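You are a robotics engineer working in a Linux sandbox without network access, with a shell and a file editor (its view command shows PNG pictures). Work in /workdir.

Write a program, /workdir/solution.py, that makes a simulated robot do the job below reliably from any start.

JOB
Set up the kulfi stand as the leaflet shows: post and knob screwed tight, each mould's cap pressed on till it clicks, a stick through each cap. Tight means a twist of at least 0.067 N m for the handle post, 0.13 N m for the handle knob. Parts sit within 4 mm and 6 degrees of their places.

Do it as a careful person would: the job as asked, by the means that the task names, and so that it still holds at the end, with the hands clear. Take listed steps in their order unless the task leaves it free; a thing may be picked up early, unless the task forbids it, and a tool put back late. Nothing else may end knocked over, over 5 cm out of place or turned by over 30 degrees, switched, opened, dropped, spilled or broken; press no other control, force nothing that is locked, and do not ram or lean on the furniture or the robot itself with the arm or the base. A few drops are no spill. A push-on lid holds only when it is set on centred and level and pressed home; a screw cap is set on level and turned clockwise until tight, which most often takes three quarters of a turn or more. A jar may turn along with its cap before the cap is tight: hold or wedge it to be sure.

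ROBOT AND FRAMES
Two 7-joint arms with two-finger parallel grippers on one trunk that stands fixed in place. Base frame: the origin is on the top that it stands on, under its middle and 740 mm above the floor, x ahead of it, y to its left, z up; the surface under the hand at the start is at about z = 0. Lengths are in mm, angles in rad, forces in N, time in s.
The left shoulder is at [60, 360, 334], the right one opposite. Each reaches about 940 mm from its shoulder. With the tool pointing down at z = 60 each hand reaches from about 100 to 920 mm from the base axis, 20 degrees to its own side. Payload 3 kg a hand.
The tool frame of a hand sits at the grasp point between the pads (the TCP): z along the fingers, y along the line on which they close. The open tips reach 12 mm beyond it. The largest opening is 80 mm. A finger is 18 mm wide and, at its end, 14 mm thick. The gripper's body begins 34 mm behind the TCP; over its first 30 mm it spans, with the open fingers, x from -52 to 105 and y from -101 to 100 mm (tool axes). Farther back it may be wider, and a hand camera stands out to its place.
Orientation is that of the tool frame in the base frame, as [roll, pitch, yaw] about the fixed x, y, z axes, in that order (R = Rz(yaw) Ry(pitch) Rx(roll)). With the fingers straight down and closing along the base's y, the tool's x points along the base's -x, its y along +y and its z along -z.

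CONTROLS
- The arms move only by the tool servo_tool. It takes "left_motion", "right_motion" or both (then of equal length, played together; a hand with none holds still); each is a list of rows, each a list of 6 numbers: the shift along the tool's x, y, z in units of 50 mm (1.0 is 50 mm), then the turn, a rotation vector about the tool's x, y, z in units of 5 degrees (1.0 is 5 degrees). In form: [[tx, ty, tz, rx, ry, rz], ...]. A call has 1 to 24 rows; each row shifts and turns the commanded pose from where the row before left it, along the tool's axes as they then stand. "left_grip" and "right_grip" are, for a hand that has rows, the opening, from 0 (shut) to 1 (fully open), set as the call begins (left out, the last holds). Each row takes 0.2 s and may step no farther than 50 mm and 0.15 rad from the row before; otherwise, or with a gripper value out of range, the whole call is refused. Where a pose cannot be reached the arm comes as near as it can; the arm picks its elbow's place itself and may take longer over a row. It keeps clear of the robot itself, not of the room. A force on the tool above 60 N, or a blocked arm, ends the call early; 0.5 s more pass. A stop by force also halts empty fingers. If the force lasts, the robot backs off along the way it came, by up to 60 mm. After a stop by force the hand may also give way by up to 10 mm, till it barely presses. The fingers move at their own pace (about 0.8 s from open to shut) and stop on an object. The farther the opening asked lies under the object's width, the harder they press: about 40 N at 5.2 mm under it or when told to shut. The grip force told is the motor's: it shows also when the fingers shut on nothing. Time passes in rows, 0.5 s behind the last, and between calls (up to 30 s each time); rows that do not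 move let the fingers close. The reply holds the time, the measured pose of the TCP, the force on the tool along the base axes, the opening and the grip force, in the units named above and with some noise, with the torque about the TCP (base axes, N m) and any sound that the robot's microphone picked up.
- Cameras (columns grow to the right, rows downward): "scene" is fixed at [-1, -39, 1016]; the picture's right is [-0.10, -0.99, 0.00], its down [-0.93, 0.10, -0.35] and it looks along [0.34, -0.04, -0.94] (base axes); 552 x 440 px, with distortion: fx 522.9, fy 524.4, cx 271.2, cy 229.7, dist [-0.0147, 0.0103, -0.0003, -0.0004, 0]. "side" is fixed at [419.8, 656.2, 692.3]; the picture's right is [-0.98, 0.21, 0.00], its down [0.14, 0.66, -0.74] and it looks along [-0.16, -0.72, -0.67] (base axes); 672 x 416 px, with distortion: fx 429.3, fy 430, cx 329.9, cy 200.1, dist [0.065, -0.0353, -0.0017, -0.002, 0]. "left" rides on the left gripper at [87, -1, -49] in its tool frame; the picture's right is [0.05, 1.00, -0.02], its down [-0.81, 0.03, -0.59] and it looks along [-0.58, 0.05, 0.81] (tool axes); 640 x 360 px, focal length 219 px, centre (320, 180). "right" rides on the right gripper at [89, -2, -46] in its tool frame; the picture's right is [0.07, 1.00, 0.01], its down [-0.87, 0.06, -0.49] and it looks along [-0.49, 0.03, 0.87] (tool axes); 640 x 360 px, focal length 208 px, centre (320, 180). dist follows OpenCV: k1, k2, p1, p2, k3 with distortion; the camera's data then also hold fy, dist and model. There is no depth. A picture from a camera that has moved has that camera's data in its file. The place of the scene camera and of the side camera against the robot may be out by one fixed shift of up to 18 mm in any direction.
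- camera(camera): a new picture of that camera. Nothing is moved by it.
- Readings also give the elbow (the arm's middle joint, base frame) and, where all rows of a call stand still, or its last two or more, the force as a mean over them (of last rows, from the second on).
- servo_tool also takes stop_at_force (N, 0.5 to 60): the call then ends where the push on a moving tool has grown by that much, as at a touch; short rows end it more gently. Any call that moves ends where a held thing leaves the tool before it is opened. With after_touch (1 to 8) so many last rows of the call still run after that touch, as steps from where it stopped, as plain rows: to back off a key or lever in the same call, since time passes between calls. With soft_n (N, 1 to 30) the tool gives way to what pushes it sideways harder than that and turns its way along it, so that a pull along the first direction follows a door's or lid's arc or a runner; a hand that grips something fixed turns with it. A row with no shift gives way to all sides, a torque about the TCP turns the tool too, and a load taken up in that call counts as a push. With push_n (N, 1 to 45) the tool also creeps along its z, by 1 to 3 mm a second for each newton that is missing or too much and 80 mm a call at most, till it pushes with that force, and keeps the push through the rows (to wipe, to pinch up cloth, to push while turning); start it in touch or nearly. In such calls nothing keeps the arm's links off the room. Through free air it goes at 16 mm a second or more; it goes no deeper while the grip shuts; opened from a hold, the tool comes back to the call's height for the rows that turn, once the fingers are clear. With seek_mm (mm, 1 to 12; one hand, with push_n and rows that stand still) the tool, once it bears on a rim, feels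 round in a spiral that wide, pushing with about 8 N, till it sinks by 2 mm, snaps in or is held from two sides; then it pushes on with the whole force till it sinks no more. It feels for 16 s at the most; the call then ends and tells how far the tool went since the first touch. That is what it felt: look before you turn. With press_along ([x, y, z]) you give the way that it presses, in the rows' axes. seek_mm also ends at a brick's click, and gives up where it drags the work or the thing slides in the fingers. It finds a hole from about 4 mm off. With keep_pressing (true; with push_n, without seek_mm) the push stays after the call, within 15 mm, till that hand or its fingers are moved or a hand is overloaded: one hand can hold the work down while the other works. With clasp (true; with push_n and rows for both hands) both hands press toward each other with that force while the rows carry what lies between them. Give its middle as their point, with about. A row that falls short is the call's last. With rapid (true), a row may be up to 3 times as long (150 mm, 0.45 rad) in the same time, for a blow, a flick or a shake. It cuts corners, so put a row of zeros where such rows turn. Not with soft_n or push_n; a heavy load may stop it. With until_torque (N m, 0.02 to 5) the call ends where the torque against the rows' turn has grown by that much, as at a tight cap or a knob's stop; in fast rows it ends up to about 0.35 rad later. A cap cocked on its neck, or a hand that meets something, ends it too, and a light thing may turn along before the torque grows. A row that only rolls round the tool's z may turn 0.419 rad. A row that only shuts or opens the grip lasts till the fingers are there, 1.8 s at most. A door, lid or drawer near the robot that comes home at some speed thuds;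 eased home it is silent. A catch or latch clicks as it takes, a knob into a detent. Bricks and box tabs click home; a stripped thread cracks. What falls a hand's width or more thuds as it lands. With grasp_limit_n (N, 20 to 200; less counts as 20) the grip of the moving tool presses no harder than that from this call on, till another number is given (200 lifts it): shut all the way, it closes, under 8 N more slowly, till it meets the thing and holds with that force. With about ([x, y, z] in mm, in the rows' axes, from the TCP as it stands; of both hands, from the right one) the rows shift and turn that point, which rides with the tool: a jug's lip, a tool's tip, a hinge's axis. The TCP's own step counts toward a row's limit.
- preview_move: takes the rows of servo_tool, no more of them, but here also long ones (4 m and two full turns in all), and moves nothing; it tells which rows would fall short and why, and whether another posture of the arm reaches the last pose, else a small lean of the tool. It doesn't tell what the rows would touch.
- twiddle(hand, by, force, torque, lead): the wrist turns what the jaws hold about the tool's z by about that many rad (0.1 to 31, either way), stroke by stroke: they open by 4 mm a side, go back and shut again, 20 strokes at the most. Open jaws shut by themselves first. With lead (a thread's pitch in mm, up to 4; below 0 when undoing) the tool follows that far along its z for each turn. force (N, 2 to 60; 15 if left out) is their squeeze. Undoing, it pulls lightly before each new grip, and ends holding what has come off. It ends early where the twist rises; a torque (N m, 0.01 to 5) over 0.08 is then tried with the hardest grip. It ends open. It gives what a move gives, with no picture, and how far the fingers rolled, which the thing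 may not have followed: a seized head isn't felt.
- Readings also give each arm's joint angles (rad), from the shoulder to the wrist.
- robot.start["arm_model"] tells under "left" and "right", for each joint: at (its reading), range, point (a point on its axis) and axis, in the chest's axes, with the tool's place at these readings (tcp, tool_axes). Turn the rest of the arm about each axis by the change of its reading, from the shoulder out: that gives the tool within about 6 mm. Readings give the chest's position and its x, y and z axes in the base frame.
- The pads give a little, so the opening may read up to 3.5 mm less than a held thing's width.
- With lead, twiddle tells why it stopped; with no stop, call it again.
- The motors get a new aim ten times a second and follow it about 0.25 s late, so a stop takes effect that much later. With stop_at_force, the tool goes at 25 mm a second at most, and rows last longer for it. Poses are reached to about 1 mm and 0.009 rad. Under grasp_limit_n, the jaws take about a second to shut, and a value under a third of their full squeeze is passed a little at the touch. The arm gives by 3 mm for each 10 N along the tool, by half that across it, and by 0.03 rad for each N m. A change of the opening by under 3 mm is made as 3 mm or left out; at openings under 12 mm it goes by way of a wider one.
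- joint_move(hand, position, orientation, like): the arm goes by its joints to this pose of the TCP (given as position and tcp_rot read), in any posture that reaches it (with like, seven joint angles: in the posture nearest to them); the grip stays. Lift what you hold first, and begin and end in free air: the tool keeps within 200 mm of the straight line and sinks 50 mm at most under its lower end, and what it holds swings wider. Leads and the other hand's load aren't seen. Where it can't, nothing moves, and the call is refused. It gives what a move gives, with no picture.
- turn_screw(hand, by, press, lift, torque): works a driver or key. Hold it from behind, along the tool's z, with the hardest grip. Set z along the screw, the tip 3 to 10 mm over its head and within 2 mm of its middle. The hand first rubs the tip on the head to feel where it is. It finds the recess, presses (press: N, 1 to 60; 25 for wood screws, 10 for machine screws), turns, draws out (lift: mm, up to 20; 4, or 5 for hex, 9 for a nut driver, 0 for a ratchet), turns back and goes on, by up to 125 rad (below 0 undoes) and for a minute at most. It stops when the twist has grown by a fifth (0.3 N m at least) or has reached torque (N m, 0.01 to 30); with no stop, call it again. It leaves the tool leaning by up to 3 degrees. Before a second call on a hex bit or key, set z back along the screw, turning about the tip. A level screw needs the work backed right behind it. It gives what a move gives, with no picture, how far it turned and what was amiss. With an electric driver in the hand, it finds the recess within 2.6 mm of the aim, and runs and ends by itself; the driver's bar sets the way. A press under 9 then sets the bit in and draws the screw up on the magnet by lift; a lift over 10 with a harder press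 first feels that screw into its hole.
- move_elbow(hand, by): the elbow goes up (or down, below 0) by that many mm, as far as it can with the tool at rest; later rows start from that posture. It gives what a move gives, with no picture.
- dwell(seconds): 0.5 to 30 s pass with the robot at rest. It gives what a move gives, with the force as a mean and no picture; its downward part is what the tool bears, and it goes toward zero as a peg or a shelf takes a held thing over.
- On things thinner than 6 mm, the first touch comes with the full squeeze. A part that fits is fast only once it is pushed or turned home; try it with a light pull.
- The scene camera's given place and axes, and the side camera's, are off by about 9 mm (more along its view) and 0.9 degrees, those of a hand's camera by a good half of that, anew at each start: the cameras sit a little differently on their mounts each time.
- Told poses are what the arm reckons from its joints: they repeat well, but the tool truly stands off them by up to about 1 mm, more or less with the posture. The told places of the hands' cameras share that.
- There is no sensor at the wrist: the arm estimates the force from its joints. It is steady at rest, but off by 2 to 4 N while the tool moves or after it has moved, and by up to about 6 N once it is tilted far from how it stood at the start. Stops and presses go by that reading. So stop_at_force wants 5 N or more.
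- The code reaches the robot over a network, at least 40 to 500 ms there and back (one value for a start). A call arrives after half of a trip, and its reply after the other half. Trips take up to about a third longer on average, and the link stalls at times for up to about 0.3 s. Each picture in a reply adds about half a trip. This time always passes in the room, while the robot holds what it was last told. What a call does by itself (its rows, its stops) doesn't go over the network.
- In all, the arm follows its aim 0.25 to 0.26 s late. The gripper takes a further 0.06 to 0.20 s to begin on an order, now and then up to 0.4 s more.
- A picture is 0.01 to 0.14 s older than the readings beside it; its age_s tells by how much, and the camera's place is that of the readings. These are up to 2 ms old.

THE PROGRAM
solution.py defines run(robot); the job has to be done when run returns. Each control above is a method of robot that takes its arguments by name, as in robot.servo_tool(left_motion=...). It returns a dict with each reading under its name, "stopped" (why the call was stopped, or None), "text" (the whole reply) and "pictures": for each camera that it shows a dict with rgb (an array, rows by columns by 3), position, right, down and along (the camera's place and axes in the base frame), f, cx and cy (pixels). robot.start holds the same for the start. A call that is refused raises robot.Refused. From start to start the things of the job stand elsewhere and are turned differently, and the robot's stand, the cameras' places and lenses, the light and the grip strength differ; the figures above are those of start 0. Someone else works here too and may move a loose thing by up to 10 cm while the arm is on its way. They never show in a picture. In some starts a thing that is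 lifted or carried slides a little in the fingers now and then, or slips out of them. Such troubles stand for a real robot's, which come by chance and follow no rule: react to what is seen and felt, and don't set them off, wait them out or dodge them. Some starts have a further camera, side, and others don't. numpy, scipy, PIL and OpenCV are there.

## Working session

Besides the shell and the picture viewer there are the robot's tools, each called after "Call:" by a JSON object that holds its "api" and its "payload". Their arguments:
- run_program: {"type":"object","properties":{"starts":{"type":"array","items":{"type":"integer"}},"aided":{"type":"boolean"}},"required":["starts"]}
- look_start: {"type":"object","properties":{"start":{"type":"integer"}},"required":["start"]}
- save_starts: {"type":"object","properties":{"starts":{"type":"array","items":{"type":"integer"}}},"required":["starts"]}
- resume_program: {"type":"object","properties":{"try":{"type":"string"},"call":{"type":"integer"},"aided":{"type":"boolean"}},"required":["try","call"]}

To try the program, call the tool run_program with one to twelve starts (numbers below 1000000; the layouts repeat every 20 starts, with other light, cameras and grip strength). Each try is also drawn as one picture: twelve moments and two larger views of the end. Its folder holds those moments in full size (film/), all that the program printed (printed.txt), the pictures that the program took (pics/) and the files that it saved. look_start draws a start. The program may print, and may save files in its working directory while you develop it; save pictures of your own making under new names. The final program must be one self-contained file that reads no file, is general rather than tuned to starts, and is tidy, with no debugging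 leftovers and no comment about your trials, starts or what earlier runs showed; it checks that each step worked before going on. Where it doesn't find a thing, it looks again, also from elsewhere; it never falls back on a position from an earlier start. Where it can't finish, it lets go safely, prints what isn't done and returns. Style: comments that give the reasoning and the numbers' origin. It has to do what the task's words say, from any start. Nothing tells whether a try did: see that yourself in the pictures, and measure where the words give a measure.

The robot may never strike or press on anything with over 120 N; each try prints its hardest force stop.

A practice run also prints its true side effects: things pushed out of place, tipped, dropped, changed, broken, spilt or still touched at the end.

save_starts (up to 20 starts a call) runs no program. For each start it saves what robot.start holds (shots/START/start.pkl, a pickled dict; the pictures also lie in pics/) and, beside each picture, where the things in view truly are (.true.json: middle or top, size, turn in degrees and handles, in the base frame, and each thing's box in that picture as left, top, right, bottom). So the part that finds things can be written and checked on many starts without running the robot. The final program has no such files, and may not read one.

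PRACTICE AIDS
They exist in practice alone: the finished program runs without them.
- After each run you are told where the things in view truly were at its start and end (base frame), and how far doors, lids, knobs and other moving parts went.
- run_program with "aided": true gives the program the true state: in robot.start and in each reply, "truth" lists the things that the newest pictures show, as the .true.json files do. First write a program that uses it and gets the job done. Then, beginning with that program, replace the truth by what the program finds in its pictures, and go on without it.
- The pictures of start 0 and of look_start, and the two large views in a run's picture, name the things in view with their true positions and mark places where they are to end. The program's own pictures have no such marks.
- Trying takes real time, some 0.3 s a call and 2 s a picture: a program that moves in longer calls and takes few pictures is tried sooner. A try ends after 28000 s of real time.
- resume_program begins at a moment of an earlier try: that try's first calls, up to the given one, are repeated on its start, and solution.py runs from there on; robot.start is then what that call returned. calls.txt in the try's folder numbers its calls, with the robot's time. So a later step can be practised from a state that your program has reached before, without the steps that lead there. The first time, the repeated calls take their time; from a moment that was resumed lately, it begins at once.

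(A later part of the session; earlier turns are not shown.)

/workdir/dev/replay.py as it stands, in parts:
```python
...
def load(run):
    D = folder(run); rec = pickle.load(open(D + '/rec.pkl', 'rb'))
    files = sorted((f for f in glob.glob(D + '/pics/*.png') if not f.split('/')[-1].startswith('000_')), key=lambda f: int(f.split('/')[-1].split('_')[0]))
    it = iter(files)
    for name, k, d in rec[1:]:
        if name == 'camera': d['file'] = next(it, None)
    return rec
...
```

```bash
cd /workdir; sed -n 1,420p dev/p3_job.py
```

```text
# ---- the job -------------------------------------------------------------------------------

# Heights at the kit's middle size. `grip`: of the TCP over the part's foot. `entry` and `home`:
# of its foot over the counter, where it can first touch the stand and where it belongs.
# `lean` is the one preferred; it takes the hand's body away from the knob.
Handling = namedtuple("Handling", "count grip entry home lean")
HANDLING = {POST: Handling(1, 66, 67, 56, 0.0), KNOB: Handling(1, 21, 142, 132, 0.0),
            MOULD: Handling(6, 82, 56, 8.5, 0.45), CAP: Handling(6, 13, 93.5, 85, 0.45),
            STICK: Handling(6, 120, 103, 12.3, 0.3)}
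TIGHT = {POST: 0.067, KNOB: 0.13}   # N m, from the task
LOOSE_FIT = {POST: 5.5, KNOB: 3.0}  # how far they slip over their studs before the thread takes
BOARD = 8                           # thickness of the boards that most parts stand on
LEANS = (-0.45, -0.3, -0.15, 0.0, 0.1, 0.2, 0.3, 0.45, 0.6, 0.7, 0.8, 0.9, 1.0)
EYE, SIGHT = np.array([88, 0, -47]), 0.45  # a hand's camera, and the angle from the tool's z of its picture's upper middle
TOUCH = 7                           # N; the force reading wanders by up to 4 N on the move
# Views (turn from the arm's bearing, lean, distance) so unlike that they show how a camera sits.
CALIBRATION_VIEWS = ((0, 0.6, 210), (1.3, 0.25, 210), (0, 0, 220), (-1.3, 0.35, 210), (-2.5, 0.25, 210), (-1, 0.45, 290))


class Job:
    def __init__(self, robot):
        self.robot, self.room = robot, Room()
        self.arms = self.left, self.right = Arm(robot, "left", self.room), Arm(robot, "right", self.room)
        self.scale = np.ones(1)
        self.stand = Part(STAND, np.zeros(3), self.scale)
        self.loose = []    # parts seen on the counter
        self.fitted = {}   # parts on the stand, by (kind, seat)
        self.plans = {}    # placings already worked out
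        self.failures = [] # (arm, place) of attempts to take a part that have failed
        self.searched = {} # how many parts of a kind were missing after the last full search
        self.bumps = []    # columns where the fingers met something that the pictures didn't show

    @property
    def counter(self):
        return self.stand.position[2]

    def level(self, height):
        return self.counter + self.scale[0] * height

    def free_seats(self, kind):
        return [seat for seat in range(HANDLING[kind].count) if (kind, seat) not in self.fitted]

    def travel_height(self, arm):
        """Fingertips or load pass 15 over the knob, which at 157 is the highest thing of the kit."""
        hanging = np.linalg.norm(arm.held.place[:3]) + 3 if arm.held else 0
        return self.level(157) + max(hanging, 18) + 15

    def obstacles(self, but=None):
        parts = [part for part in (self.stand, *self.loose, *self.fitted.values()) if part is not but]
        # The robot keeps its hand about 90 from the axis of an arm's base; a cloth lies in the corner.
        fixed = [[*arm.base[:2], 88, 400] for arm in self.arms] + [[*self.room.place(330, -460)[:2], 100, 60]]
        return [column for part in parts for column in part.columns()] + fixed + Room.MAST + self.bumps

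    # ---- looking ---------------------------------------------------------------------------

    def use(self, arm):
        for other in self.arms:
            if other is not arm and not other.parked:
                self.park(other)

    def park(self, arm):
        """Takes the whole arm 460 from the stand; nearer, the robot keeps the other hand off it."""
        poses = arm.eased(np.array([[*(arm.base + reach * unit(yaw))[:2], 300, yaw, 0.2] for reach in (300, 440, 580)
                                    for yaw in arm.side * np.arange(-0.6, 1.3, 0.2)]))
        poses = poses[arm.upright(poses)[1] > -2]
        away = np.min([span(arm.base + share * (poses[:, :3] - arm.base) - self.stand.position) + 150 * (1 - share)
                       for share in (0.33, 0.66, 1)], 0)
        self.reach_any(arm, poses[np.argsort(0.05 * span(poses - arm.pose) - np.minimum(away, 460))])
        arm.parked = True

    def reach_any(self, arm, poses):
        for pose, in spaced([(pose,) for pose in poses], 45):
            try:
                return arm.travel(pose, self.travel_height(arm), None if arm.held else 80)
            except NoWay:
                continue
        raise NoWay(f"the {arm.name} arm has no way there")

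    def view(self, arm):
        """A picture in which the load, if there is one, is measured and then blanked out."""
        view, part = arm.view(), arm.held
        if part:
            if part.kind in (MOULD, CAP, STICK):
                # Between the pads it can slide along x and z and swing about y.
                fit([view], [part], [(part.place, [2, 0.5, 2, 0.005, 0.03, 0.005])], (10, 4, 2))
            rims = [circle(part.kind.width / 2 + 1.5, height, 12)[0] for height in (-2, part.kind.height)]
            view.hide(part.at(np.concatenate(rims)))
        return view

    def look(self, arm, point, eye, earlier=(), turns=(-1.6, -0.8, 0, 0.8, 1.6), leans=(0, 0.3, 0.55)):
        """A picture with the point in its upper middle, clear of the fingers, from as near the
        wanted `eye` as the arm can go and not from where `earlier` ones were taken; or None."""
        eyes = grid(eye, 240, 30)
        poses = np.concatenate([np.c_[eyes, arm.bearing(eyes) + arm.side * turn, np.full(len(eyes), lean)]
                                for turn in turns for lean in leans])
        axes = tool_axes(poses)
        poses[:, :3] -= axes @ EYE
        poses[:, 2] = np.maximum(poses[:, 2], self.travel_height(arm))
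        eyes = poses[:, :3] + axes @ EYE
        x, y, z = np.einsum("ni,nij->jn", point - eyes, axes)
        down, aside = np.arctan2(-x, z) - SIGHT, y / np.hypot(x, z)
        costs = span(eyes - eye) + 500 * down ** 2 + 100 * aside ** 2
        costs += 15 * np.abs(poses[:, 3] - arm.bearing(poses)) + 10 * np.abs(poses[:, 3] - arm.pose[3])
        for view in earlier:
            costs += 3 * np.maximum(80 - span(eyes - view.eye), 0)
        order = np.argsort(costs)
        poses = poses[order[(np.abs(down[order]) < 0.35) & (np.abs(aside[order]) < 0.7)]]
        try:
            self.reach_any(arm, poses[arm.upright(poses)[1] > 3])
        except NoWay:
            return None
        return self.view(arm)

    def look_round(self, arm, point, eyes=((-80, 75), (-80, -75), (45, 0))):
        """The eyes lie ahead and left of the point. Sticks stand in a row from left to right,
        and would hide each other from an eye in line with it."""
        views = []
        for ahead, left in eyes:
            view = self.look(arm, point, point * [1, 1, 0] + self.room.axes @ [ahead, left, 290], views)
            views += [view] if view else []
        return views

    def find_stand(self):
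        """The scene camera tells where to look, within about 30; a hand's camera has to agree."""
        start = self.robot.start["pictures"]
        yaw = counter_heading([View(start[name], np.zeros(6)) for name in ("scene", "left", "right")])
        feet = grid(np.array([300, 0, -5]), 300, 4)
        feet, picture = feet[np.abs(feet[:, 0] - 300) < 160], start["scene"]
        for arm in (self.right, self.left) * 3:
            guess = find_empty_stand(View(picture, np.zeros(6)), feet, np.radians(range(0, 60, 10)), (0.95, 1, 1.05), 3)
            self.stand.place[:] = guess.place
            self.room.anchor(guess.position, yaw)
            self.use(arm)
            if self.sight_stand(arm):
                return self.room.anchor(self.stand.position * [1, 1, 0], yaw)
            self.park(arm)
            feet, picture = feet[span(feet - guess.position) > 60], self.robot.camera(camera="scene")["pictures"]["scene"]
        raise Trouble("the stand was not found")

    def sight_stand(self, arm):
        view = self.look(arm, self.stand.at(50 * UP), self.stand.at(280 * UP))
        for reach in (45, 130) if view else ():
            seen = find_empty_stand(view, grid(self.stand.position, reach, 3), np.radians(range(0, 60, 5)),
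                                    np.linspace(0.9, 1.1, 6), 2.5)
            if seen.likeness > STAND.least:
                self.stand.place[:], self.scale[:] = seen.place, seen.scale
                return True
        return False

    def calibrate(self, arm):
        """A hand's camera sits some 5 mm and half a degree off its told place. Things that stand
        still must stay put whichever way the hand is turned, and that gives the correction."""
        stand, mount_spread = self.stand, [6, 6, 6, 0.01, 0.01, 0.01]
        self.use(arm)
        arm.mount[:] = 0
        if not self.sight_stand(arm):
            raise Trouble("the stand was not found")
        hub, views, matches = stand.at(50 * UP), [], []
        for turn, lean, distance in CALIBRATION_VIEWS:
            back = -tool_axes(np.array([0, 0, 0, arm.bearing(hub) + arm.side * turn, lean - SIGHT]))[:, 2]
            view = self.look(arm, hub, hub + distance * back, turns=[turn], leans=[lean])
            if not view:
                continue
            views.append(view)
            seen = find_empty_stand(view, grid(stand.position, 28, 2), stand.place[5] + np.linspace(-0.04, 0.04, 3),
                                    self.scale + np.linspace(-0.04, 0.04, 5), 2)
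            fit([view], [seen], [(seen.place, [3, 3, 10, 0, 0, 0.03])], (3, 2))
            matches.append(match(view, seen, 2)._replace(part=stand))
        free = [(arm.mount, mount_spread), (stand.place, [20, 20, 10, 0, 0, 0.1]), (self.scale, 0.05)]
        adjust(matches, [(array, array.copy(), spread) for array, spread in free], 2)
        if len(views) < 4 or min(likeness([view], stand, stand.position[None], 2)[0] for view in views) < 0.8 * STAND.least:
            raise Trouble("the pictures of the stand don't agree")
        # Highlights wander on the stand; the plain edges of moulds and caps make it exact.
        side = self.room.place(0, arm.side * 240) + self.counter * UP
        more = views + self.look_round(arm, side, ((-90, 95), (-90, -95), (80, 0)))
        self.note(more, side, 480, (MOULD, CAP))
        marks = [part for part in self.loose if part.kind in (MOULD, CAP)]
        fit(more, marks if len(marks) > 3 else marks + [stand], [(arm.mount, mount_spread)]
            + [(part.place, [5, 5, 5, 0.05 * (part.kind is CAP), 0.05 * (part.kind is CAP), 0]) for part in marks], (3, 2, 2))
        fit(views, [stand], free[1:], (2, 2, 2))
        self.loose = []

    def wanted(self, kind):
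        """How many parts of this kind should still be on the counter."""
        return len(self.free_seats(kind)) - sum(arm.held.kind is kind for arm in self.arms if arm.held)

    def ground(self, middle, reach, step):
        """Places where a part may stand. The leaflet shows printed parts, and the robot has round
        things of its own, so these are left out."""
        feet = grid([*middle[:2], self.counter], reach, step, (0, BOARD))
        taken = [self.stand.columns()[0]] + [[*arm.base[:2], 85, 400] for arm in self.arms]
        return feet[(self.room.gap(feet) > 0) & (gap_to_columns(feet, taken) > 0)]

    def note(self, views, middle, reach, kinds=tuple(HANDLING)):
        """Renews what is known of the loose parts round this place."""
        for kind in kinds:
            parts = spot(views, kind, self.scale, self.ground(middle, reach, 2.5)) if self.wanted(kind) else []
            for old in (part for part in self.loose if part.kind is kind):
                same = [new for new in parts if span(new.position - old.position) < 12]
                if same and same[0].likeness > 0.85 * old.likeness:
                    continue
                # A poorer sighting doesn't replace a better one, and only a good look shows that it is gone.
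                if in_sight(views, old) < 1.9 or still_there(views, old):
                    parts = [part for part in parts if part not in same] + [old]
            parts.sort(key=lambda part: -part.likeness)
            self.loose = [part for part in self.loose if part.kind is not kind] + parts[:self.wanted(kind)]

    def survey(self, arm, middle):
        self.use(arm)
        views = self.look_round(arm, middle)
        if len(views) < 2:
            raise NoWay(f"the {arm.name} hand can't look there")
        self.note(views, middle, 230)
        return views

    def search(self, kind):
        """Looks over the counter, patch by patch, till all parts of this kind are plainly seen."""
        def missing():
            return self.wanted(kind) - sum(part.kind is kind and part.likeness > kind.least + 0.1 for part in self.loose)
        side = -1 if kind in (CAP, STICK) else 1
        for left in side * np.array([250, 420, 60, -250]):
            for ahead in (-40, -190, 110) if kind in TIGHT else (110, -40, -190):
                if missing() <= min(self.searched.get(kind, 0), max(self.wanted(kind) - 1, 0)):
                    return
                middle = self.room.place(ahead, left) + UP * kind.height / 2
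                try:
                    self.survey(self.left if left > 0 else self.right, middle)
                except NoWay:
                    continue
        self.searched[kind] = missing()

    def marks(self):
        """What shows of the stand and of the parts on it."""
        tops = [self.fitted.get((CAP, seat)) or self.fitted.get((MOULD, seat)) for seat in range(6)]
        tops = [part for part in tops if part]
        return tops if len(tops) > 2 else tops + [self.stand]

    def track_stand(self, views):
        """Finds the stand anew, and tells how far its seats have moved."""
        stand, before, place = self.stand, self.stand.at(SEATS), self.stand.place.copy()
        for reach, step, turns in ((4, 2, range(-30, 30, 2)), (130, 3.5, range(-44, 45, 4))):
            if views and align(views, stand, self.marks(), grid(place[:3], reach, step), place[5] + np.radians(turns)) > 1:
                fit(views, self.marks(), [(stand.place, [3, 3, 0, 0, 0, 0.05])], (4, 2, 2))
                return span(stand.at(SEATS) - before).max()
        stand.place[:] = place
        raise Trouble("the stand is not to be seen")

    def inspect(self, arm):
        views = self.look_round(arm, self.stand.at(70 * UP), ((-10, 55), (-10, -55)))
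        self.track_stand(views)
        return views

    # ---- planning --------------------------------------------------------------------------

    def seat_foot(self, kind, seat):
        """Where the part's foot belongs, in the stand's axes: on the axis of what it goes onto."""
        under = self.fitted.get(({CAP: MOULD, STICK: CAP}.get(kind), seat))
        middle = under.place if under else self.scale * SEATS[seat] * (kind is MOULD)
        return np.array([*middle[:2], self.scale[0] * HANDLING[kind].home])

    def stances(self, arm, point, lean, opening, columns, lift, sweep=0.0, step=7.5):
        """Poses at the point, of every yaw that the arm and the things around allow, and their costs."""
        turns = np.radians(np.arange(-210, 211, step))
        poses = np.array([[*point, arm.bearing(point) + turn, lean] for turn in turns])
        joints, slack = arm.upright(poses)
        good = slack > 0
        for moved in (shifted(poses, up=lift / 2), shifted(poses, up=lift), shifted(poses, turn=-sweep)):
            if good.any() and (moved != poses).any():
                good[good] = arm.upright(moved[good])[1] > 0
        poses, turns, joints = poses[good], turns[good], joints[good]
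        gaps = clearance(poses, opening, columns)
        # Room for the hand counts most, up to 9 mm of it; then an easy wrist.
        costs = 0.5 * np.maximum(9 - gaps, 0) ** 2 + 0.5 * np.abs(turns - sweep / 2) + 3 * joints[:, 4] ** 2
        return poses[gaps > 0], costs[gaps > 0]

    def can_reach(self, arm, pose, opening, columns):
        hover = arm.hover(pose, 30)
        way = np.r_[arm.way_to(hover, self.travel_height(arm)), line(hover, pose, 12)]
        return clearance(way, opening, columns).min() > 0 and arm.can_follow(way) and arm.robot_can_follow(way)

    def placings(self, arm, kind, lean):
        """(cost, seat, pose) for setting such a part on the stand, the cheapest first."""
        key = arm, kind, lean, len(self.loose), len(self.fitted), self.stand.place.tobytes()
        if key in self.plans:
            return self.plans[key]
        options, width = [], self.scale[0] * kind.width
        for seat in self.free_seats(kind):
            foot = self.stand.position + self.stand.axes @ self.seat_foot(kind, seat)
            poses, costs = self.stances(arm, foot + self.grip_height(kind, lean) * UP, lean, release_opening(width),
                                        self.obstacles(), self.level(165) - foot[2], 0.9 * (kind in TIGHT))
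            options += [(cost, seat, pose) for cost, pose in zip(costs, poses)]
        self.plans[key] = sorted(options, key=lambda option: option[0])
        return self.plans[key]

    def choose_seat(self, arm, kind, options):
        """Of the seats that are fairly easy to serve, the one nearest the arm's base comes first:
        it leaves the fewest stances, and its neighbours would take some of those away."""
        def urgency(option):
            return option[0] + 0.08 * span(option[2][:3] - arm.base)
        for _, seat, pose in spaced(sorted(options, key=urgency)):
            if self.can_reach(arm, pose, release_opening(self.scale[0] * kind.width), self.obstacles()):
                return seat, pose
        return None

    def highest_grip(self, kind, lean):
        """The fingertips have to reach 7 down the part's wall."""
        return self.scale[0] * kind.high - 7 + 12 * np.cos(lean) + 9 * abs(np.sin(lean))

    def grip_height(self, kind, lean):
        """At least so high that the fingertips stay 2 over the part's foot, and the rest of the hand 4."""
        x, z = hand_rods(0).T[:2]
        return max(self.scale[0] * HANDLING[kind].grip, np.max(z * np.cos(lean) - x * np.sin(lean) + np.where(z > -30, 2, 4)))

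    def grasps(self, arm, part, columns, views=()):
        """(cost, placings, pose) for taking the part, the cheapest first; the placings keep its lean."""
        options = []
        for lean in (lean for lean in LEANS if self.grip_height(part.kind, lean) < self.highest_grip(part.kind, lean)):
            point = part.position + self.grip_height(part.kind, lean) * part.axes[:, 2]
            # Low parts lie between tall ones, so their yaws are tried finely; tall ones stand in sockets.
            low = part.kind in (KNOB, CAP)
            poses, costs = self.stances(arm, point, lean, part.width + 12, columns, 0 if low else 28, step=2.5 if low else 7.5)
            if len(poses):
                placings = self.placings(arm, part.kind, lean)
                costs += 0.7 * placings[0][0] if placings else 45
                costs += 6 * abs(lean - HANDLING[part.kind].lean) + 80 * np.abs(tool_axes(poses)[:, :, 1] @ part.axes[:, 2])
                if low and views:
                    costs += 25 * darkness_beside(views, part, poses[:, 3])
                options += [(cost, placings, pose) for cost, pose in zip(costs, poses)]
        return sorted(options, key=lambda option: option[0])

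    def choose_part(self, kind):
        """The arm and the part for it. The most awkward part goes first, while there are seats to
        choose from; one that has failed goes last."""
        choices = []
        for part in (part for part in self.loose if part.kind is kind):
            failed = [arm for arm, place in self.failures if span(place - part.position) < 8]
            ways = []
            for arm in sorted(self.arms, key=lambda arm: span(part.position - arm.base) + 150 * arm.parked):
                if not ways or ways[0][0] > 20:
                    ways += [(cost + 12 * failed.count(arm) + 8 * len(ways), arm)
                             for cost, _, _ in self.grasps(arm, part, self.obstacles(but=part))[:1]]
            if ways:
                cost, arm = min(ways, key=lambda way: way[0])
                choices.append((100 * (len(failed) // 2) + 5 * arm.parked - cost, arm, part))
        if not choices:
            raise Trouble(f"no {kind.name} was found that a hand can get at")
        return min(choices, key=lambda choice: choice[0])[1:]

    def choose_grasp(self, arm, part, views):
        """The best pose to take the part, and whether its lean also suits a free seat."""
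        columns = self.obstacles(but=part)
        for kind in SOCKETS if part.kind in (KNOB, CAP) else ():
            sockets = spot(views, kind, self.scale, grid([*part.position[:2], self.level(BOARD)], 140, 2.5))
            columns += [socket.columns()[0] for socket in sockets if span(socket.position - part.position) > part.width / 2 + 3]
        fallback, unfit = None, set()
        for _, placings, pose in spaced(self.grasps(arm, part, columns, views)):
            if pose[4] not in unfit and self.can_reach(arm, pose, part.width + 12, columns):
                if self.choose_seat(arm, part.kind, placings):
                    return pose, True
                fallback = pose if fallback is None else fallback
                unfit.add(pose[4])
        if fallback is None:
            raise NoWay(f"the {arm.name} hand can't get at a {part.kind.name}")
        return fallback, False

    # ---- handling --------------------------------------------------------------------------

    def nearest(self, kind, point):
        parts = [part for part in self.loose if part.kind is kind and span(part.position - point) < 60]
        if not parts:
            raise Trouble(f"a {kind.name} is no longer where it was")
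        return min(parts, key=lambda part: span(part.position - point))

    def take(self, kind):
        """Picks up a part of this kind, once the tall things that stand round it are known."""
        self.search(STICK if kind in (CAP, STICK) else MOULD)
        self.search(kind)
        arm, part = self.choose_part(kind)
        self.failures.append((arm, part.position))
        views = self.survey(arm, part.at(UP * kind.height / 2))
        part = self.nearest(kind, part.position)
        pose, has_seat = self.choose_grasp(arm, part, views)
        if not has_seat:
            self.turn_stand(arm, kind)
            raise Trouble("no free seat was within reach")

        # A last look from just above it: someone may have moved it while the hand was on its way.
        expected, hover = part.position, arm.hover(pose, part.at(UP * kind.height)[2] - pose[2] + 22)
        arm.travel(hover, self.travel_height(arm), part.width + 12)
        view = arm.view()
        if not still_there([view], part):
            raise Trouble(f"a {kind.name} is no longer where it was")
        refine(views + [view], part)
        pose, hover = shifted([pose, hover], part.position - expected)
        arm.settle(hover)
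        if arm.move(pose, 6, rest=1, stop_at_force=TOUCH) and \
                arm.pose[2] > min(pose[2] + 6, part.position[2] + self.highest_grip(kind, pose[4])):
            self.bumps += [[*(arm.position + side * arm.axes[:, 1] * (arm.opening / 2 + 7))[:2], 7, arm.pose[2] - 8]
                           for side in (-1, 1)]
            raise Trouble(f"the hand met something beside a {kind.name}")
        arm.grip(0)
        if not holds(arm, part.width):
            raise Trouble(f"the grip missed a {kind.name}")
        self.loose.remove(part)
        arm.held, arm.source, self.bumps = part.held_by(arm), arm.pose, []
        # The flat pads centre the part between them and square it to their faces.
        arm.held.place[1] = 0
        arm.held.rest_axes = tool_axes(np.array([0, 0, 0, 0, upright_lean(arm.held)])).T
        arm.move(hover if kind in (KNOB, CAP) else shifted(arm.pose, up=28), 12)
        return arm

    def bring(self, arm):
        """Carries the load to just over a free seat; returns the seat and the pose that seats it."""
        part, kind = arm.held, arm.held.kind
        self.use(arm)
        arm.rise(self.travel_height(arm))
        choice = self.choose_seat(arm, kind, self.placings(arm, kind, upright_lean(part)))
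        if not choice:
```

```bash
cd /workdir; sed -n '421,$p' dev/p3_job.py
```

```text
            self.turn_stand(arm, kind)
            raise Trouble("no free seat was within reach")
        seat, pose = choice

        def seated():
            home = np.array([0, 0, 0, pose[3], upright_lean(part)])
            foot = self.stand.position + self.stand.axes @ self.seat_foot(kind, seat)
            return shifted(home, foot - tool_axes(home) @ part.place[:3])

        def check():
            known = self.stand.place.copy()
            if self.track_stand([self.view(arm)]) > 3:
                self.inspect(arm)
                raise Trouble("the stand has been moved")
            if self.stand in self.marks():
                # One slanting picture of the bare, shiny stand is worth less than two from above.
                self.stand.place[:] = known

        high = shifted(seated(), up=self.level(163) - self.level(HANDLING[kind].home))
        arm.travel(high, self.travel_height(arm))
        check()
        over = self.scale[0] * (HANDLING[kind].entry - HANDLING[kind].home)
        arm.move(shifted(seated(), up=over + 14), 25, rest=1)
        check()
        arm.settle(shifted(seated(), up=over + 8))
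        return seat, seated()

    def lower(self, arm, home, beyond=4.0):
        """Goes down till something bears, the last 6 mm slowly; tells how far over `home` that was."""
        slow = shifted(home, up=6)
        way = line(slow, shifted(home, up=-beyond), 2)
        arm.play(np.r_[line(arm.aim, slow, 5), way] if arm.aim[2] > slow[2] else way, stop_at_force=TOUCH)
        return arm.pose[2] - home[2]

    def let_go(self, arm):
        """Opens only a little, for the neighbours stand close, and draws straight up."""
        arm.grip(release_opening(arm.opening))
        arm.held = None
        arm.move(shifted(arm.pose, up=45), 15)

    def start_thread(self, arm, home):
        """Slips post or knob over its stud and gives it a first turn, so that it stays there."""
        kind = arm.held.kind
        stud_top = self.scale[0] * (HANDLING[kind].entry - HANDLING[kind].home)
        slipped = shifted(home, up=stud_top - self.scale[0] * LOOSE_FIT[kind])
        enough, heights = 0.6 * LOOSE_FIT[kind], []
        sideways = tool_axes(home)[:, 1]
        for shift in [0, 5 * sideways, 0, *(2 * unit(np.arange(6) * np.pi / 3))]:
            if heights:
                arm.move(shifted(arm.pose, up=10))
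                arm.settle(shifted(slipped, shift, up=arm.pose[2] - slipped[2]))
            heights.append(self.lower(arm, shifted(slipped, shift), 8))
            # If it has slid in the fingers, a touch beside the hole tells where the stud's top is.
            if heights[-1] < (LOOSE_FIT[kind] if len(heights) < 3 else heights[1]) - enough:
                arm.move(shifted(arm.pose, up=-2, turn=-0.9), turn=0.08, pressing=True)
                arm.move(shifted(arm.aim, up=2))
                return self.let_go(arm)
        raise Trouble(f"the {kind.name} did not find its stud")

    def press_cap(self, arm, home):
        """The arm gives about 1 mm to 2 N, so each step past the touch adds some 8 N."""
        arm.heard = ""
        if self.lower(arm, home, 3) > 6:
            raise Trouble("a cap met the mould's rim")
        touch = arm.aim
        for depth in (5, 9, 13):
            arm.move(shifted(touch, up=-depth), 2, rest=2, pressing=True)
            if "snap" in arm.heard:
                break
        arm.move(shifted(touch, up=min(arm.pose[2] - touch[2], 0)), 4)
        self.let_go(arm)

    def push_cap(self, arm, home):
        """For a cap too stiff for the pads' friction: the shut fingertips push on its boss."""
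        boss = shifted(home, up=self.level(HANDLING[CAP].home + CAP.height) + self.grip_height(CAP, home[4]) - 2 - home[2])
        arm.settle(shifted(boss, up=20))
        arm.grip(0)
        self.lower(arm, boss)
        touch, rest = arm.aim, arm.push
        while "snap" not in arm.heard and arm.push - rest < 42 and touch[2] - arm.aim[2] < 26:
            arm.move(shifted(arm.aim, up=-3), 2, rest=2, pressing=True)
        arm.move(shifted(touch, up=30), 8)

    def add(self, kind):
        """Puts one more part of this kind on the stand, and sees that it sits where it belongs."""
        arm = next((arm for arm in self.arms if arm.held), None) or self.take(kind)
        seat, home = self.bring(arm)
        if kind in TIGHT:
            self.start_thread(arm, home)
        elif kind is CAP:
            self.press_cap(arm, home)
            if "snap" not in arm.heard:
                self.push_cap(arm, home)
            if "snap" not in arm.heard:
                print("A cap did not click.")
        else:
            if self.lower(arm, home, 8) > 6:
                raise Trouble(f"a {kind.name} did not go in")
            self.let_go(arm)
        foot = self.seat_foot(kind, seat)
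        part = self.fitted[kind, seat] = Part(STICK_END if kind is STICK else kind, foot, self.scale, self.stand)
        views = self.inspect(arm)
        if kind not in TIGHT:
            refine(views, part, 2)
            if part.likeness < part.kind.least or np.linalg.norm(part.place[:3] - foot) > 4:
                print(f"a {kind.name} does not sit in its place", part.likeness, part.place[:3] - foot)
        return part, foot

    # ---- screwing --------------------------------------------------------------------------

    def over_handle(self, kind):
        """Brings a free hand, open and upright, round post or knob. Returns the arm, the pose from
        which it can turn farthest clockwise, and how far that is."""
        for arm in sorted((arm for arm in self.arms if not arm.held), key=lambda arm: arm.parked):
            point = self.stand.at(UP * (HANDLING[kind].home + HANDLING[kind].grip + 2))
            yaws = self.stances(arm, point, 0.0, 50, self.obstacles(self.fitted[kind, 0]), 60)[0][:, 3]
            yaws = max(np.split(yaws, np.flatnonzero(np.diff(yaws) > 0.2) + 1), key=len)[1:-1]
            if len(yaws) < 12:
                continue
            if arm.parked:
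                self.use(arm)
                self.inspect(arm)
            pose = np.array([*self.stand.position[:2], point[2], yaws[-1], 0])
            arm.travel(shifted(pose, up=50), self.travel_height(arm), self.scale[0] * kind.width + 16)
            arm.settle(shifted(pose, up=45))
            if arm.move(pose, 6, rest=1, stop_at_force=TOUCH):
                raise Trouble(f"the fingers met the {kind.name}")
            for stroke in np.arange(min(yaws[-1] - yaws[0], 4.7), 0.6, -0.6):
                if arm.robot_can_follow(line(pose, shifted(pose, up=-8, turn=-stroke), turn=0.2)):
                    arm.settle(pose, pressing=False)
                    arm.aim, arm.aim_axes = pose, tool_axes(pose)
                    return arm, pose, stroke
            arm.move(shifted(pose, up=50))
        raise NoWay(f"no hand can turn the {kind.name}")

    def tighten(self, kind):
        """Screws the part down in strokes. Left alone the stand spins along at under 0.1 N m, so the
        hand also presses it on the counter: 8 mm of the arm's give are 15 N, which hold 0.4 N m.
        That it slips beyond this spares the thread."""
        arm, pose, stroke = self.over_handle(kind)
        opening, depth, turned = self.scale[0] * kind.width + 12, 6, 0.0

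        def turn(by, pace, readings, **stop):
            """One stroke. The twist read after letting go is the joint's own friction."""
            arm.grip(0, pressing=True)
            if not holds(arm, self.scale[0] * kind.width):
                raise Trouble(f"the {kind.name} is not on its stud")
            arm.move(shifted(pose, up=-depth), 4, pressing=True)
            stopped = arm.move(shifted(pose, up=-depth, turn=-by), turn=pace, pressing=True, **stop)
            twist, yaw = arm.mean_twist(readings), arm.aim[3]
            arm.move(shifted(arm.aim, up=pose[2] - arm.aim[2]), 8, pressing=True)
            arm.grip(opening, pressing=True)
            twist -= arm.mean_twist(readings)
            arm.move(np.array([*pose[:3], yaw, 0]), pressing=True)
            arm.move(pose, turn=0.38, pressing=True)
            return stopped, twist, pose[3] - yaw

        # Either thread takes about six turns at the most.
        while turned < 11 * 2 * np.pi:
            stopped, twist, by = turn(stroke, 0.2, 1, until_torque=0.3)
            turned += max(by, 2)
            if stopped or twist > 0.15:
                # The reading is good to about 0.04 N m; twice that is the margin.
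                if turn(0.3, 0.03, 4)[1] > TIGHT[kind] + 0.08:
                    arm.move(shifted(pose, up=50))
                    self.inspect(arm)
                    return
                depth = min(depth + 2, 14)
        raise Trouble(f"the {kind.name} does not get tight")

    def turn_stand(self, server, kind):
        """Turns the stand by its knob till a free seat is on the far side from that arm, where
        every lean suits it. Clockwise keeps the knob tight."""
        if kind in TIGHT:
            return
        seats = heading(self.stand.at(SEATS[self.free_seats(kind)]) - self.stand.position)
        angle = np.min((seats - server.bearing(self.stand.position) - 0.5) % (2 * np.pi)) + 0.5
        arm, pose, stroke = self.over_handle(KNOB)
        turned = shifted(pose, turn=-min(stroke, angle))
        arm.grip(0, pressing=True)
        arm.move(turned, turn=0.1, rest=1, pressing=True)
        self.stand.place[5] += turned[3] - pose[3]
        self.let_go(arm)
        self.inspect(arm)

    # ---- the whole -------------------------------------------------------------------------

    def recover(self):
        """Gets the working hand up into free air, with its load if it still has it."""
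        for arm in self.arms:
            if arm.parked:
                continue
            arm.relax()
            if arm.held and not holds(arm, arm.held.width):
                arm.held = None
            if not arm.held and arm.squeeze > 5:
                arm.grip(release_opening(arm.opening))
            arm.rise(self.travel_height(arm))

    def persist(self, step, *arguments, attempts=8):
        for left in reversed(range(attempts)):
            try:
                return step(*arguments)
            except (Trouble, self.robot.Refused) as trouble:
                self.recover()
                if not left:
                    raise
                print(f"Trying again: {trouble}")

    def assemble(self):
        self.find_stand()
        for arm in (self.right, self.left):
            self.persist(self.calibrate, arm, attempts=3)
        for kind in HANDLING:
            while self.free_seats(kind):
                self.persist(self.add, kind)
            if kind in TIGHT:
                self.persist(self.tighten, kind, attempts=3)

    def withdraw(self):
        for arm in self.arms:
            if not arm.parked:
                self.park(arm)


def release_opening(width):
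    """Under 12 mm the gripper opens by way of a wider opening."""
    return max(width + 6, 14)


def holds(arm, width):
    """The pads give, so the opening reads up to 3.5 under a thing's width."""
    return max(width - 5, 1.5) < arm.opening < width + 3


def still_there(views, part):
    return likeness(views, part, grid(part.position, 2, 1)).max() > 0.7 * part.kind.least


def upright_lean(held):
    """The lean at which the hand holds this load upright."""
    axis = held.holder.axes.T @ held.axes[:, 2]
    return np.arctan2(axis[0], -axis[2])


def spaced(options, apart=20, most=14):
    """The first options (..., pose) that aren't nearly the same as one before them."""
    kept = []
    for option in options:
        if all(np.abs((option[-1] - other[-1]) / [apart, apart, apart, 0.2, 0.05]).max() > 1 for other in kept):
            kept.append(option)
            if len(kept) == most:
                break
    return kept


def darkness_beside(views, part, yaws):
    """How much darker than the rest of its surroundings it is where the fingers would come down.
    What is in their way down there is dark: the edge of a board or base plate, an empty socket."""
    def ground(yaws):
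        patch = np.array([[x, y * (part.width / 2 + out)] for x in (-12, 0, 12) for y in (-1, 1) for out in (7, 15, 22)])
        points = part.position + patch[:, :1] * unit(yaws)[:, None] + patch[:, 1:] * unit(yaws + np.pi / 2)[:, None]
        colours = np.ma.masked_invalid([view.colour(view.pixels(points)) for view in views])
        return colours.mean(0).filled(colours.mean())
    pale = np.percentile(ground(np.arange(12) * np.pi / 12), 75, axis=(0, 1))
    return np.clip(2.5 * (0.85 - (ground(yaws) / pale).min(-1)), 0, 1).mean(1)


def run(robot):
    job = Job(robot)
    try:
        job.assemble()
    except Trouble as trouble:
        print("Not done:", trouble)
    job.withdraw()
```

```bash
cd /workdir; cat /tmp/w/plan3.py; cat /tmp/w/all3; cat dev/fake.py; cat dev/hook.py; cat dev/hooks.txt; cat dev/build; cat dev/lg; cat /tmp/w/why.py; nproc; free -g
```

```text
from plan import *
import pickle
CAPS=pickle.load(open('/workdir/dev/caps.pkl','rb')); L=pickle.load(open('/workdir/dev/layouts.pkl','rb'))
CAPS[3].append(np.array([130.,-560]))
class V:
    def __init__(s,arm): s.eye=arm.position+arm.axes@M.EYE
M.Job.view=lambda s,arm: V(arm); M.spot=lambda *a: []; M.Job.note=lambda *a: None; M.Job.track_stand=lambda *a: 0; M.darkness_beside=lambda *a: 0
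import os; exec(open('/tmp/w/why.py').read())
if os.environ.get('WHY'):
    cr=M.Job.can_reach; pl=M.Arm.play; seen=set()
    def can_reach(j,arm,pose,op,cols):
        r=cr(j,arm,pose,op,cols)
        if not r and (key:=(arm.name,tuple(pose[:2].round(-1)),pose[4])) not in seen:
            seen.add(key); h=arm.hover(pose,30); way=np.r_[arm.way_to(h,j.travel_height(arm)),M.line(h,pose,12)]; c=M.clearance(way,op,cols)
            print('  ',arm.name,pose,'clear',c.min().round(1),way[c.argmin()],why_follow(arm,way))
        return r
    def play(arm,poses,*a,**k):
        if not arm.can_follow(poses): print('PLAY',arm.name,why_follow(arm,poses))
        return pl(arm,poses,*a,**k)
    M.Job.can_reach=can_reach; M.Arm.play=play
for n in map(int,sys.argv[1:]):
    j=setup(n); s=j.scale[0]; t=time.time(); out=[]
    j.loose=[M.Part(K[u['name']],np.r_[u['centre'][:2],j.counter+(8 if u['kind'] in ('stick','mould','post') else 0)],j.scale) for u in L[n] if u['kind'] not in ('stand','cap')]+[M.Part(M.CAP,np.r_[c,j.counter+8],j.scale) for c in CAPS[n]]
    for kind in M.HANDLING:
        tries=0
        while j.free_seats(kind) and any(p.kind is kind for p in j.loose):
            try:
                arm,p=j.choose_part(kind); j.failures.append((arm,p.position)); views=j.survey(arm,p.at(M.UP*kind.height/2)); pose,ok=j.choose_grasp(arm,p,views)
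                if not ok:
                    if (M.KNOB,0) in j.fitted: j.turn_stand(arm,kind)
                    raise M.Trouble(f'turn {kind.name} {arm.name} {pose} {j.free_seats(kind)}')
                g=M.clearance([pose],p.width+12,j.obstacles(p))[0]
                arm.travel(arm.hover(pose,30),j.travel_height(arm)); arm.move(pose); j.loose.remove(p); arm.held=p.held_by(arm); arm.move(arm.hover(pose,28)); arm.rise(j.travel_height(arm))
                seat,home=j.bring(arm); g2=M.clearance([home],p.width+6,j.obstacles())[0]; arm.held=None
                j.fitted[kind,seat]=M.Part(kind,j.seat_foot(kind,seat),j.scale,j.stand); nv=len(j.inspect(arm)); tries=0
                if kind in M.TIGHT or g<6 or g2<2.5 or len(views)<3 or nv<2: out.append(f'{kind.name} {arm.name[0]} {pose[4]} g{g:.0f}/{g2:.0f} v{len(views)}{nv}')
                if kind in M.TIGHT: a,pose,st=j.over_handle(kind); a.move(M.shifted(pose,up=50)); out.append(f'T{a.name[0]}{st:.1f}')
            except M.Trouble as e:
                import traceback; out.append(f'!{e} {[f.name for f in traceback.extract_tb(e.__traceback__)][1:3]}{e.__traceback__.tb_lineno}'); tries+=1
                for a in j.arms: a.held=None
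                if tries>2: break
    print(n,round(time.time()-t),'; '.join(out),flush=True)
#!/bin/bash
cd /tmp/w; export OMP_NUM_THREADS=1 OPENBLAS_NUM_THREADS=1; (python3 plan3.py 0 2 4 6 8 10 12 14 16 18 > a.txt 2>&1 & python3 plan3.py 1 3 5 7 9 11 13 15 17 19 > b.txt 2>&1; wait); sort -n a.txt b.txt | sed 's/ v32//g; s/; Tl4.7//g' | cut -c1-420
"""Kinematic stand-in for the robot, to check routes offline."""
import pickle, json, glob, numpy as np
from scipy.spatial.transform import Rotation as Ro
class Fake:
    class Refused(Exception): pass
    def __init__(s, n, M):
        s.start = pickle.load(open(f'/workdir/shots/{n}/start.pkl', 'rb')); s.M = M
        s.start['truth'] = json.load(open(f'/workdir/shots/{n}/pics/000_scene.true.json'))['things']
        s.d = dict(s.start); s.a = {h: M.Arm(s, h, M.Room()) for h in ('left', 'right')}
    def camera(s, camera): return s.start
    def preview_move(s, **k): return {}
    def joint_move(s, hand, position, orientation, like):
        s.d[hand + '_joint angles'] = like; s.a[hand].read(s.d); return s.d
    def servo_tool(s, **k):
        for h, a in s.a.items():
            for r in k.get(h + '_motion', []):
                r = np.array(r); assert np.linalg.norm(r[:3]) <= 1 and np.linalg.norm(r[3:]) * np.radians(5) <= 0.15, r
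                s.d[h + '_position'] = a.position + a.axes @ r[:3] * 50
                s.d[h + '_tcp_rot'] = Ro.from_matrix(a.axes @ Ro.from_rotvec(np.radians(5 * r[3:])).as_matrix()).as_euler('xyz')
                a.read(s.d); s.d[h + '_joint angles'] = a.solve(a.joints[None], a.pose[None])[0][0]; a.read(s.d)
        return s.d


# ======== development hook ========
import pickle, time, traceback, functools
np.set_printoptions(precision=2, suppress=True, linewidth=220)
_LOG = open('log.txt', 'w'); _S = dict(clock=0, n=0, truth=[], rec=[], job=None, depth=0)
def log(*a): print(f"[{_S['n']} {_S['clock']:.0f}s]", *a, file=_LOG, flush=True)
class _Spy:
    def __init__(s, robot): s._r = robot; s.start = robot.start; s.Refused = robot.Refused; _S['rec'].append(('start', {}, robot.start))
    def __getattr__(s, name):
        f = getattr(s._r, name)
        def call(**k):
            try: d = f(**k)
            except s.Refused as e:
                _S['rec'].append((name, k, str(e))); log('REFUSED', name, e); raise
            _S['n'] += 1; _S['clock'] = d.get('clock', _S['clock'])
            if d.get('truth'): _S['truth'] = d['truth']
            e = dict(d)
            if e.get('pictures'): e['pictures'] = {c: dict(p, rgb=cv2.imencode('.png', p['rgb'], [cv2.IMWRITE_PNG_COMPRESSION, 1])[1] if _KEEP else None) for c, p in e['pictures'].items()}
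            _S['rec'].append((name, k, e))
            if d.get('stopped'): log('   stopped:', str(d['stopped'])[:110])
            if d.get('heard'): log('   heard:', d['heard'])
            return d
        return call
_KEEP = False
def _short(x):
    if isinstance(x, Arm): return x.name
    if isinstance(x, Kind): return x.name
    if isinstance(x, Part): return f'{x.kind.name}{x.position}'
    if isinstance(x, View): return 'V'
    if isinstance(x, (list, tuple)): return '(' + ','.join(_short(y) for y in x[:4]) + ')'
    if isinstance(x, float): return f'{x:.2f}'
    return str(x)
def _wrap(cls, name, before=False, after=None):
    f = getattr(cls, name)
    @functools.wraps(f)
    def g(self, *a, **k):
        if before: log('>', name, *map(_short, a))
        try: r = f(self, *a, **k)
        except Trouble as e:
            if not hasattr(e, 'told'):
                e.told = 1; log('!! TROUBLE', e, 'in', '/'.join(fr.name for fr in traceback.extract_tb(e.__traceback__) if fr.name != 'g'))
            raise
        if after: log('<', name, *map(_short, a), '=', after(self, r, *a))
        return r
    setattr(cls, name, g)
_NAMES = {'stand': 'kulfi stand', 'mould': 'kulfi mould', 'stick': 'kulfi stick', 'post': 'handle post', 'knob': 'handle knob', 'cap': 'kulfi mould cap'}
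def _err(part):
    c = part.at(UP * (33.5 if part.kind is STAND else part.kind.height / 2))
    T = [t for t in _S['truth'] if t['name'] == _NAMES[part.kind.name] and span(c - t['centre']) < 30]
    return '' if not T else 'err' + str((c - min(T, key=lambda t: span(c - t['centre']))['centre']).round(1))
def _loose(job):
    return ' | '.join(f'{k.name} ' + ' '.join(f'({p.position[0]:.0f},{p.position[1]:.0f},{p.position[2]:.0f}:{p.likeness:.2f})' for p in job.loose if p.kind is k) for k in HANDLING if any(p.kind is k for p in job.loose))
exec(_HOOKS)
_run = run
def run(robot):
    t = time.time()
    try: _run(_Spy(robot))
    except Exception: log(traceback.format_exc()); raise
    finally:
        log('END real', round(time.time() - t), 'cpu', round(time.process_time()), 'pics', sum(r[0] == 'camera' for r in _S['rec']))
        pickle.dump(_S['rec'], open('rec.pkl', 'wb'))
_res = lambda s, r, *a: _short(r)
_wrap(Job, 'find_stand', 1, lambda s, r: f'{s.stand.place} {s.scale} {_err(s.stand)} room {np.degrees(heading(s.room.axes[:, 0])):.0f}')
_wrap(Job, 'calibrate', 1, lambda s, r, a: f'{a.mount * [1, 1, 1, 57, 57, 57]} {s.stand.place} {s.scale[0]:.3f} {_err(s.stand)}\n     {_loose(s)}')
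_wrap(Job, 'add', 1, lambda s, r, k: f'{r[0].likeness:.2f} off {r[0].place[:3] - r[1]} {_err(r[0])}')
_wrap(Job, 'survey', 0, lambda s, r, *a: f'{len(r)} ' + _loose(s))
_wrap(Job, 'choose_part', 0, _res)
_wrap(Job, 'take', 0, lambda s, r, *a: f'open {r.opening:.1f} w {r.held.width:.1f} held {r.held.place}')
_wrap(Job, 'nearest', 0, lambda s, r, *a: f'{r.place} {r.likeness:.2f} {_err(r)}')
_wrap(Job, 'choose_grasp', 0, _res)
_wrap(Job, 'bring', 0, lambda s, r, a: f'{_short(r)} held {a.held.place * [1, 1, 1, 57, 57, 57]}')
_wrap(Job, 'track_stand', 0, lambda s, r, a: f'{r:.2f} {s.stand.place[[0, 1, 2, 5]] * [1, 1, 1, 57.3]} {_err(s.stand)}')
for _n in ('lower', 'over_handle'): _wrap(Job, _n, 0, _res)
for _n in ('tighten', 'turn_stand', 'recover', 'push_cap', 'withdraw'): _wrap(Job, _n, 1)
_wrap(Arm, 'mean_twist', 0, lambda s, r, *a: f'{r:.3f} z {s.pose[2]:.1f} yaw {s.pose[3]:.2f} push {s.push:.1f}')
_play = Arm.play
def _checked_play(arm, poses, *a, **k):
    q = arm.joints[None]
    for p in poses: q = arm.solve(q, p[None])[0]
    r = _play(arm, poses, *a, **k)
    if not r and np.abs(q[0] - arm.joints).max() > 0.12: log('   joints off', arm.name, poses[-1], q[0], arm.joints)
    return r
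Arm.play = _checked_play
_rcf = Arm.robot_can_follow
def _told_rcf(arm, poses):
    r = _rcf(arm, poses)
    if not r: log('   robot says no', arm.name, poses[-1], str(_S['rec'][-1][2] if isinstance(_S['rec'][-1][2], str) else _S['rec'][-1][2]['text']).split('short:')[-1].replace(', ', ',')[:150])
    return r
Arm.robot_can_follow = _told_rcf
#!/bin/bash
# build [final]
cd /workdir/dev; cat p1_motion.py p2_vision.py p3_job.py > /tmp/w/lib.py
if [ "$1" = final ]; then cp /tmp/w/lib.py ../solution.py; else
{ cat /tmp/w/lib.py; echo; echo "_HOOKS = r'''"; cat hooks.txt; echo "'''"; cat hook.py; } > ../solution.py; fi
python3 -m py_compile ../solution.py && (python3 -m pyflakes /tmp/w/lib.py 2>/dev/null; wc -l /tmp/w/lib.py)
rm -rf ../__pycache__
#!/bin/bash
D=$(ls -d /workdir/runs/* | tail -1); echo $D $(date +%H:%M); cat $D/log.txt | sed 's/  */ /g; s/\[ /[/g; s/ \]/]/g' | cut -c1-${1:-230} | tail -${2:-70}; cat $D/printed.txt | tail -5
def why_follow(arm,way):
    q=arm.joints[None]; m=min(0,arm.room_gap(q)[0]-3)
    for k,p in enumerate(way):
        q,re=arm.solve(q,p[None])
        if not re[0] or arm.to_limit(q)[0]<0 or arm.room_gap(q)[0]<m:
            c,r=arm.balls(q); b=np.argmin(arm.room.gap(c)[0]-r)
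            return f'fails {k}/{len(way)} {p.round(2)} q{q[0].round(2)} gap{arm.room_gap(q)[0]:.0f} ball{b}{c[0,b].round()}'
    return 'follow ok'
2
               total        used        free      shared  buff/cache   available
Mem:               3           0           3           0           0           3
Swap:              0           0           0
```

View /workdir/start0/pics/000_scene.png

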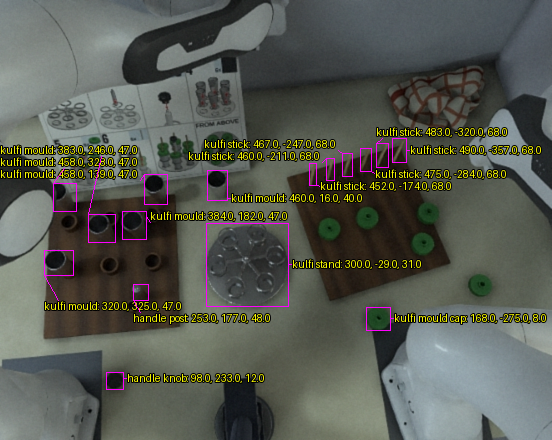

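```bash
cd /tmp/w; cat plan.py | head -40; /workdir/dev/build; cat > t.py <<'E'
from plan import *
import pickle
L=pickle.load(open('/workdir/dev/layouts.pkl','rb')); CAPS=pickle.load(open('/workdir/dev/caps.pkl','rb'))
for n in range(20):
    k=[u for u in L[n] if u['kind']=='knob']
    c=np.array(k[0]['centre']) if k else None
    st=[u for u in L[n] if u['kind']=='stand'][0]
    print(n,'stand',np.round(st['centre']),'knob',c, None if c is None else (round(np.hypot(c[0]-60,c[1]-360)),round(np.hypot(c[0]-60,c[1]+360))), 'caps r', sorted([int(np.hypot(p[0]-60,p[1]+360)) for p in CAPS[n]]))
E
python3 t.py
```

```text
import sys, time; sys.path.insert(0,'/workdir/dev')
import numpy as np, lib as M, fake
np.set_printoptions(precision=2, suppress=True, linewidth=200)
K={'kulfi mould':M.MOULD,'kulfi stick':M.STICK,'handle post':M.POST,'handle knob':M.KNOB,'kulfi mould cap':M.CAP}
def setup(n):
    r=fake.Fake(n,M); j=M.Job(r); T=r.start['truth']
    st=[t for t in T if t['name']=='kulfi stand'][0]; s=st['size'][0]/179
    j.scale[:]=s; j.stand.place[:]=[*st['centre'][:2],st['centre'][2]-33.5*s,0,0,np.radians(st['yaw'])]
    j.room.anchor(j.stand.position*[1,1,0],np.radians(st['yaw']+90))
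    j.loose=[M.Part(K[t['name']],np.array(t['centre'])-M.UP*s*K[t['name']].height/2,j.scale) for t in T if t['name'] in K]
    return j
if __name__=='__main__':
  for n in map(int,sys.argv[1:]):
    j=setup(n)
    for kind in (M.POST,M.KNOB):
        ps=[p for p in j.loose if p.kind is kind]
        if not ps: print(n,kind.name,'not in truth'); continue
        p=ps[0]; t=time.time()
        try:
            j.use(j.left); j.look(j.left,p.position); r=j.choose_grasp(j.left,p,[j.left.view()])
        except M.Trouble as e: r=e
        print(n,kind.name,p.position,'r',round(M.span(p.position-j.left.base)),r,round(time.time()-t,1))
        j.loose.remove(p); j.fitted[kind,0]=M.Part(kind,j.seat_foot(kind,0),j.scale,j.stand)
1359 /tmp/w/lib.py
0 stand [300. -29.  31.] knob [ 98. 233.  12.] (133, 594) caps r [137, 196, 249, 316, 322, 335]
1 stand [318. -63.  26.] knob [122. 139.   4.] (230, 503) caps r [166, 201, 256, 262, 319, 345]
2 stand [286.  14.  33.] knob [167. 233.  19.] (166, 603) caps r [147, 206, 283, 286, 377, 451]
3 stand [ 285. -160.   30.] knob [287. 156.  16.] (305, 564) caps r [174, 188, 273, 274, 342]
4 stand [285. 110.  32.] knob [167. 301.  19.] (122, 670) caps r [169, 257, 262, 342, 349, 412]
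5 stand [312. -74.  31.] knob [239. 248.  18.] (211, 634) caps r [160, 182, 274, 279, 293, 300]
6 stand [285. 164.  22.] knob [ 92. 466.   2.] (111, 827) caps r [269, 279, 315, 384, 386, 500]
7 stand [319. -58.  29.] knob [ 97. 147.   8.] (216, 508) caps r [198, 206, 249, 315, 324, 465]
8 stand [ 247. -119.   27.] knob [ 34. 106.   6.] (255, 467) caps r [163, 214, 277, 287, 339, 461]
9 stand [266.  68.  31.] knob [285. 292.  18.] (235, 690) caps r [146, 216, 264, 287, 292, 354]
10 stand [321.  37.  29.] knob [220. 331.  15.] (163, 709) caps r [168, 197, 244, 293, 301, 416]
11 stand [297.  95.  29.] knob [246. 348.  16.] (186, 732) caps r [131, 201, 262, 318, 328, 380]
12 stand [ 338. -106.   31.] knob [136. 123.   8.] (249, 489) caps r [218, 224, 274, 361, 418, 420]
13 stand [286.  90.  34.] knob [199. 414.  20.] (149, 786) caps r [198, 221, 288, 307, 320, 375]
14 stand [303. -41.  29.] knob [ 27. 177.   8.] (186, 538) caps r [165, 174, 176, 299, 323, 395]
15 stand [275. -72.  23.] knob [-26.  73.   3.] (300, 441) caps r [166, 229, 370, 381, 389, 479]
16 stand [318. 122.  30.] knob [207. 400.  16.] (152, 774) caps r [189, 311, 312, 369, 370, 433]
17 stand [293.  -3.  28.] knob [163. 235.  14.] (162, 604) caps r [209, 224, 243, 295, 309, 333]
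18 stand [290.  86.  31.] knob [277. 408.  19.] (222, 798) caps r [196, 205, 253, 295, 313, 359]
19 stand [328.  28.  25.] knob [171. 251.   5.] (156, 621) caps r [147, 196, 259, 302, 349, 387]
```

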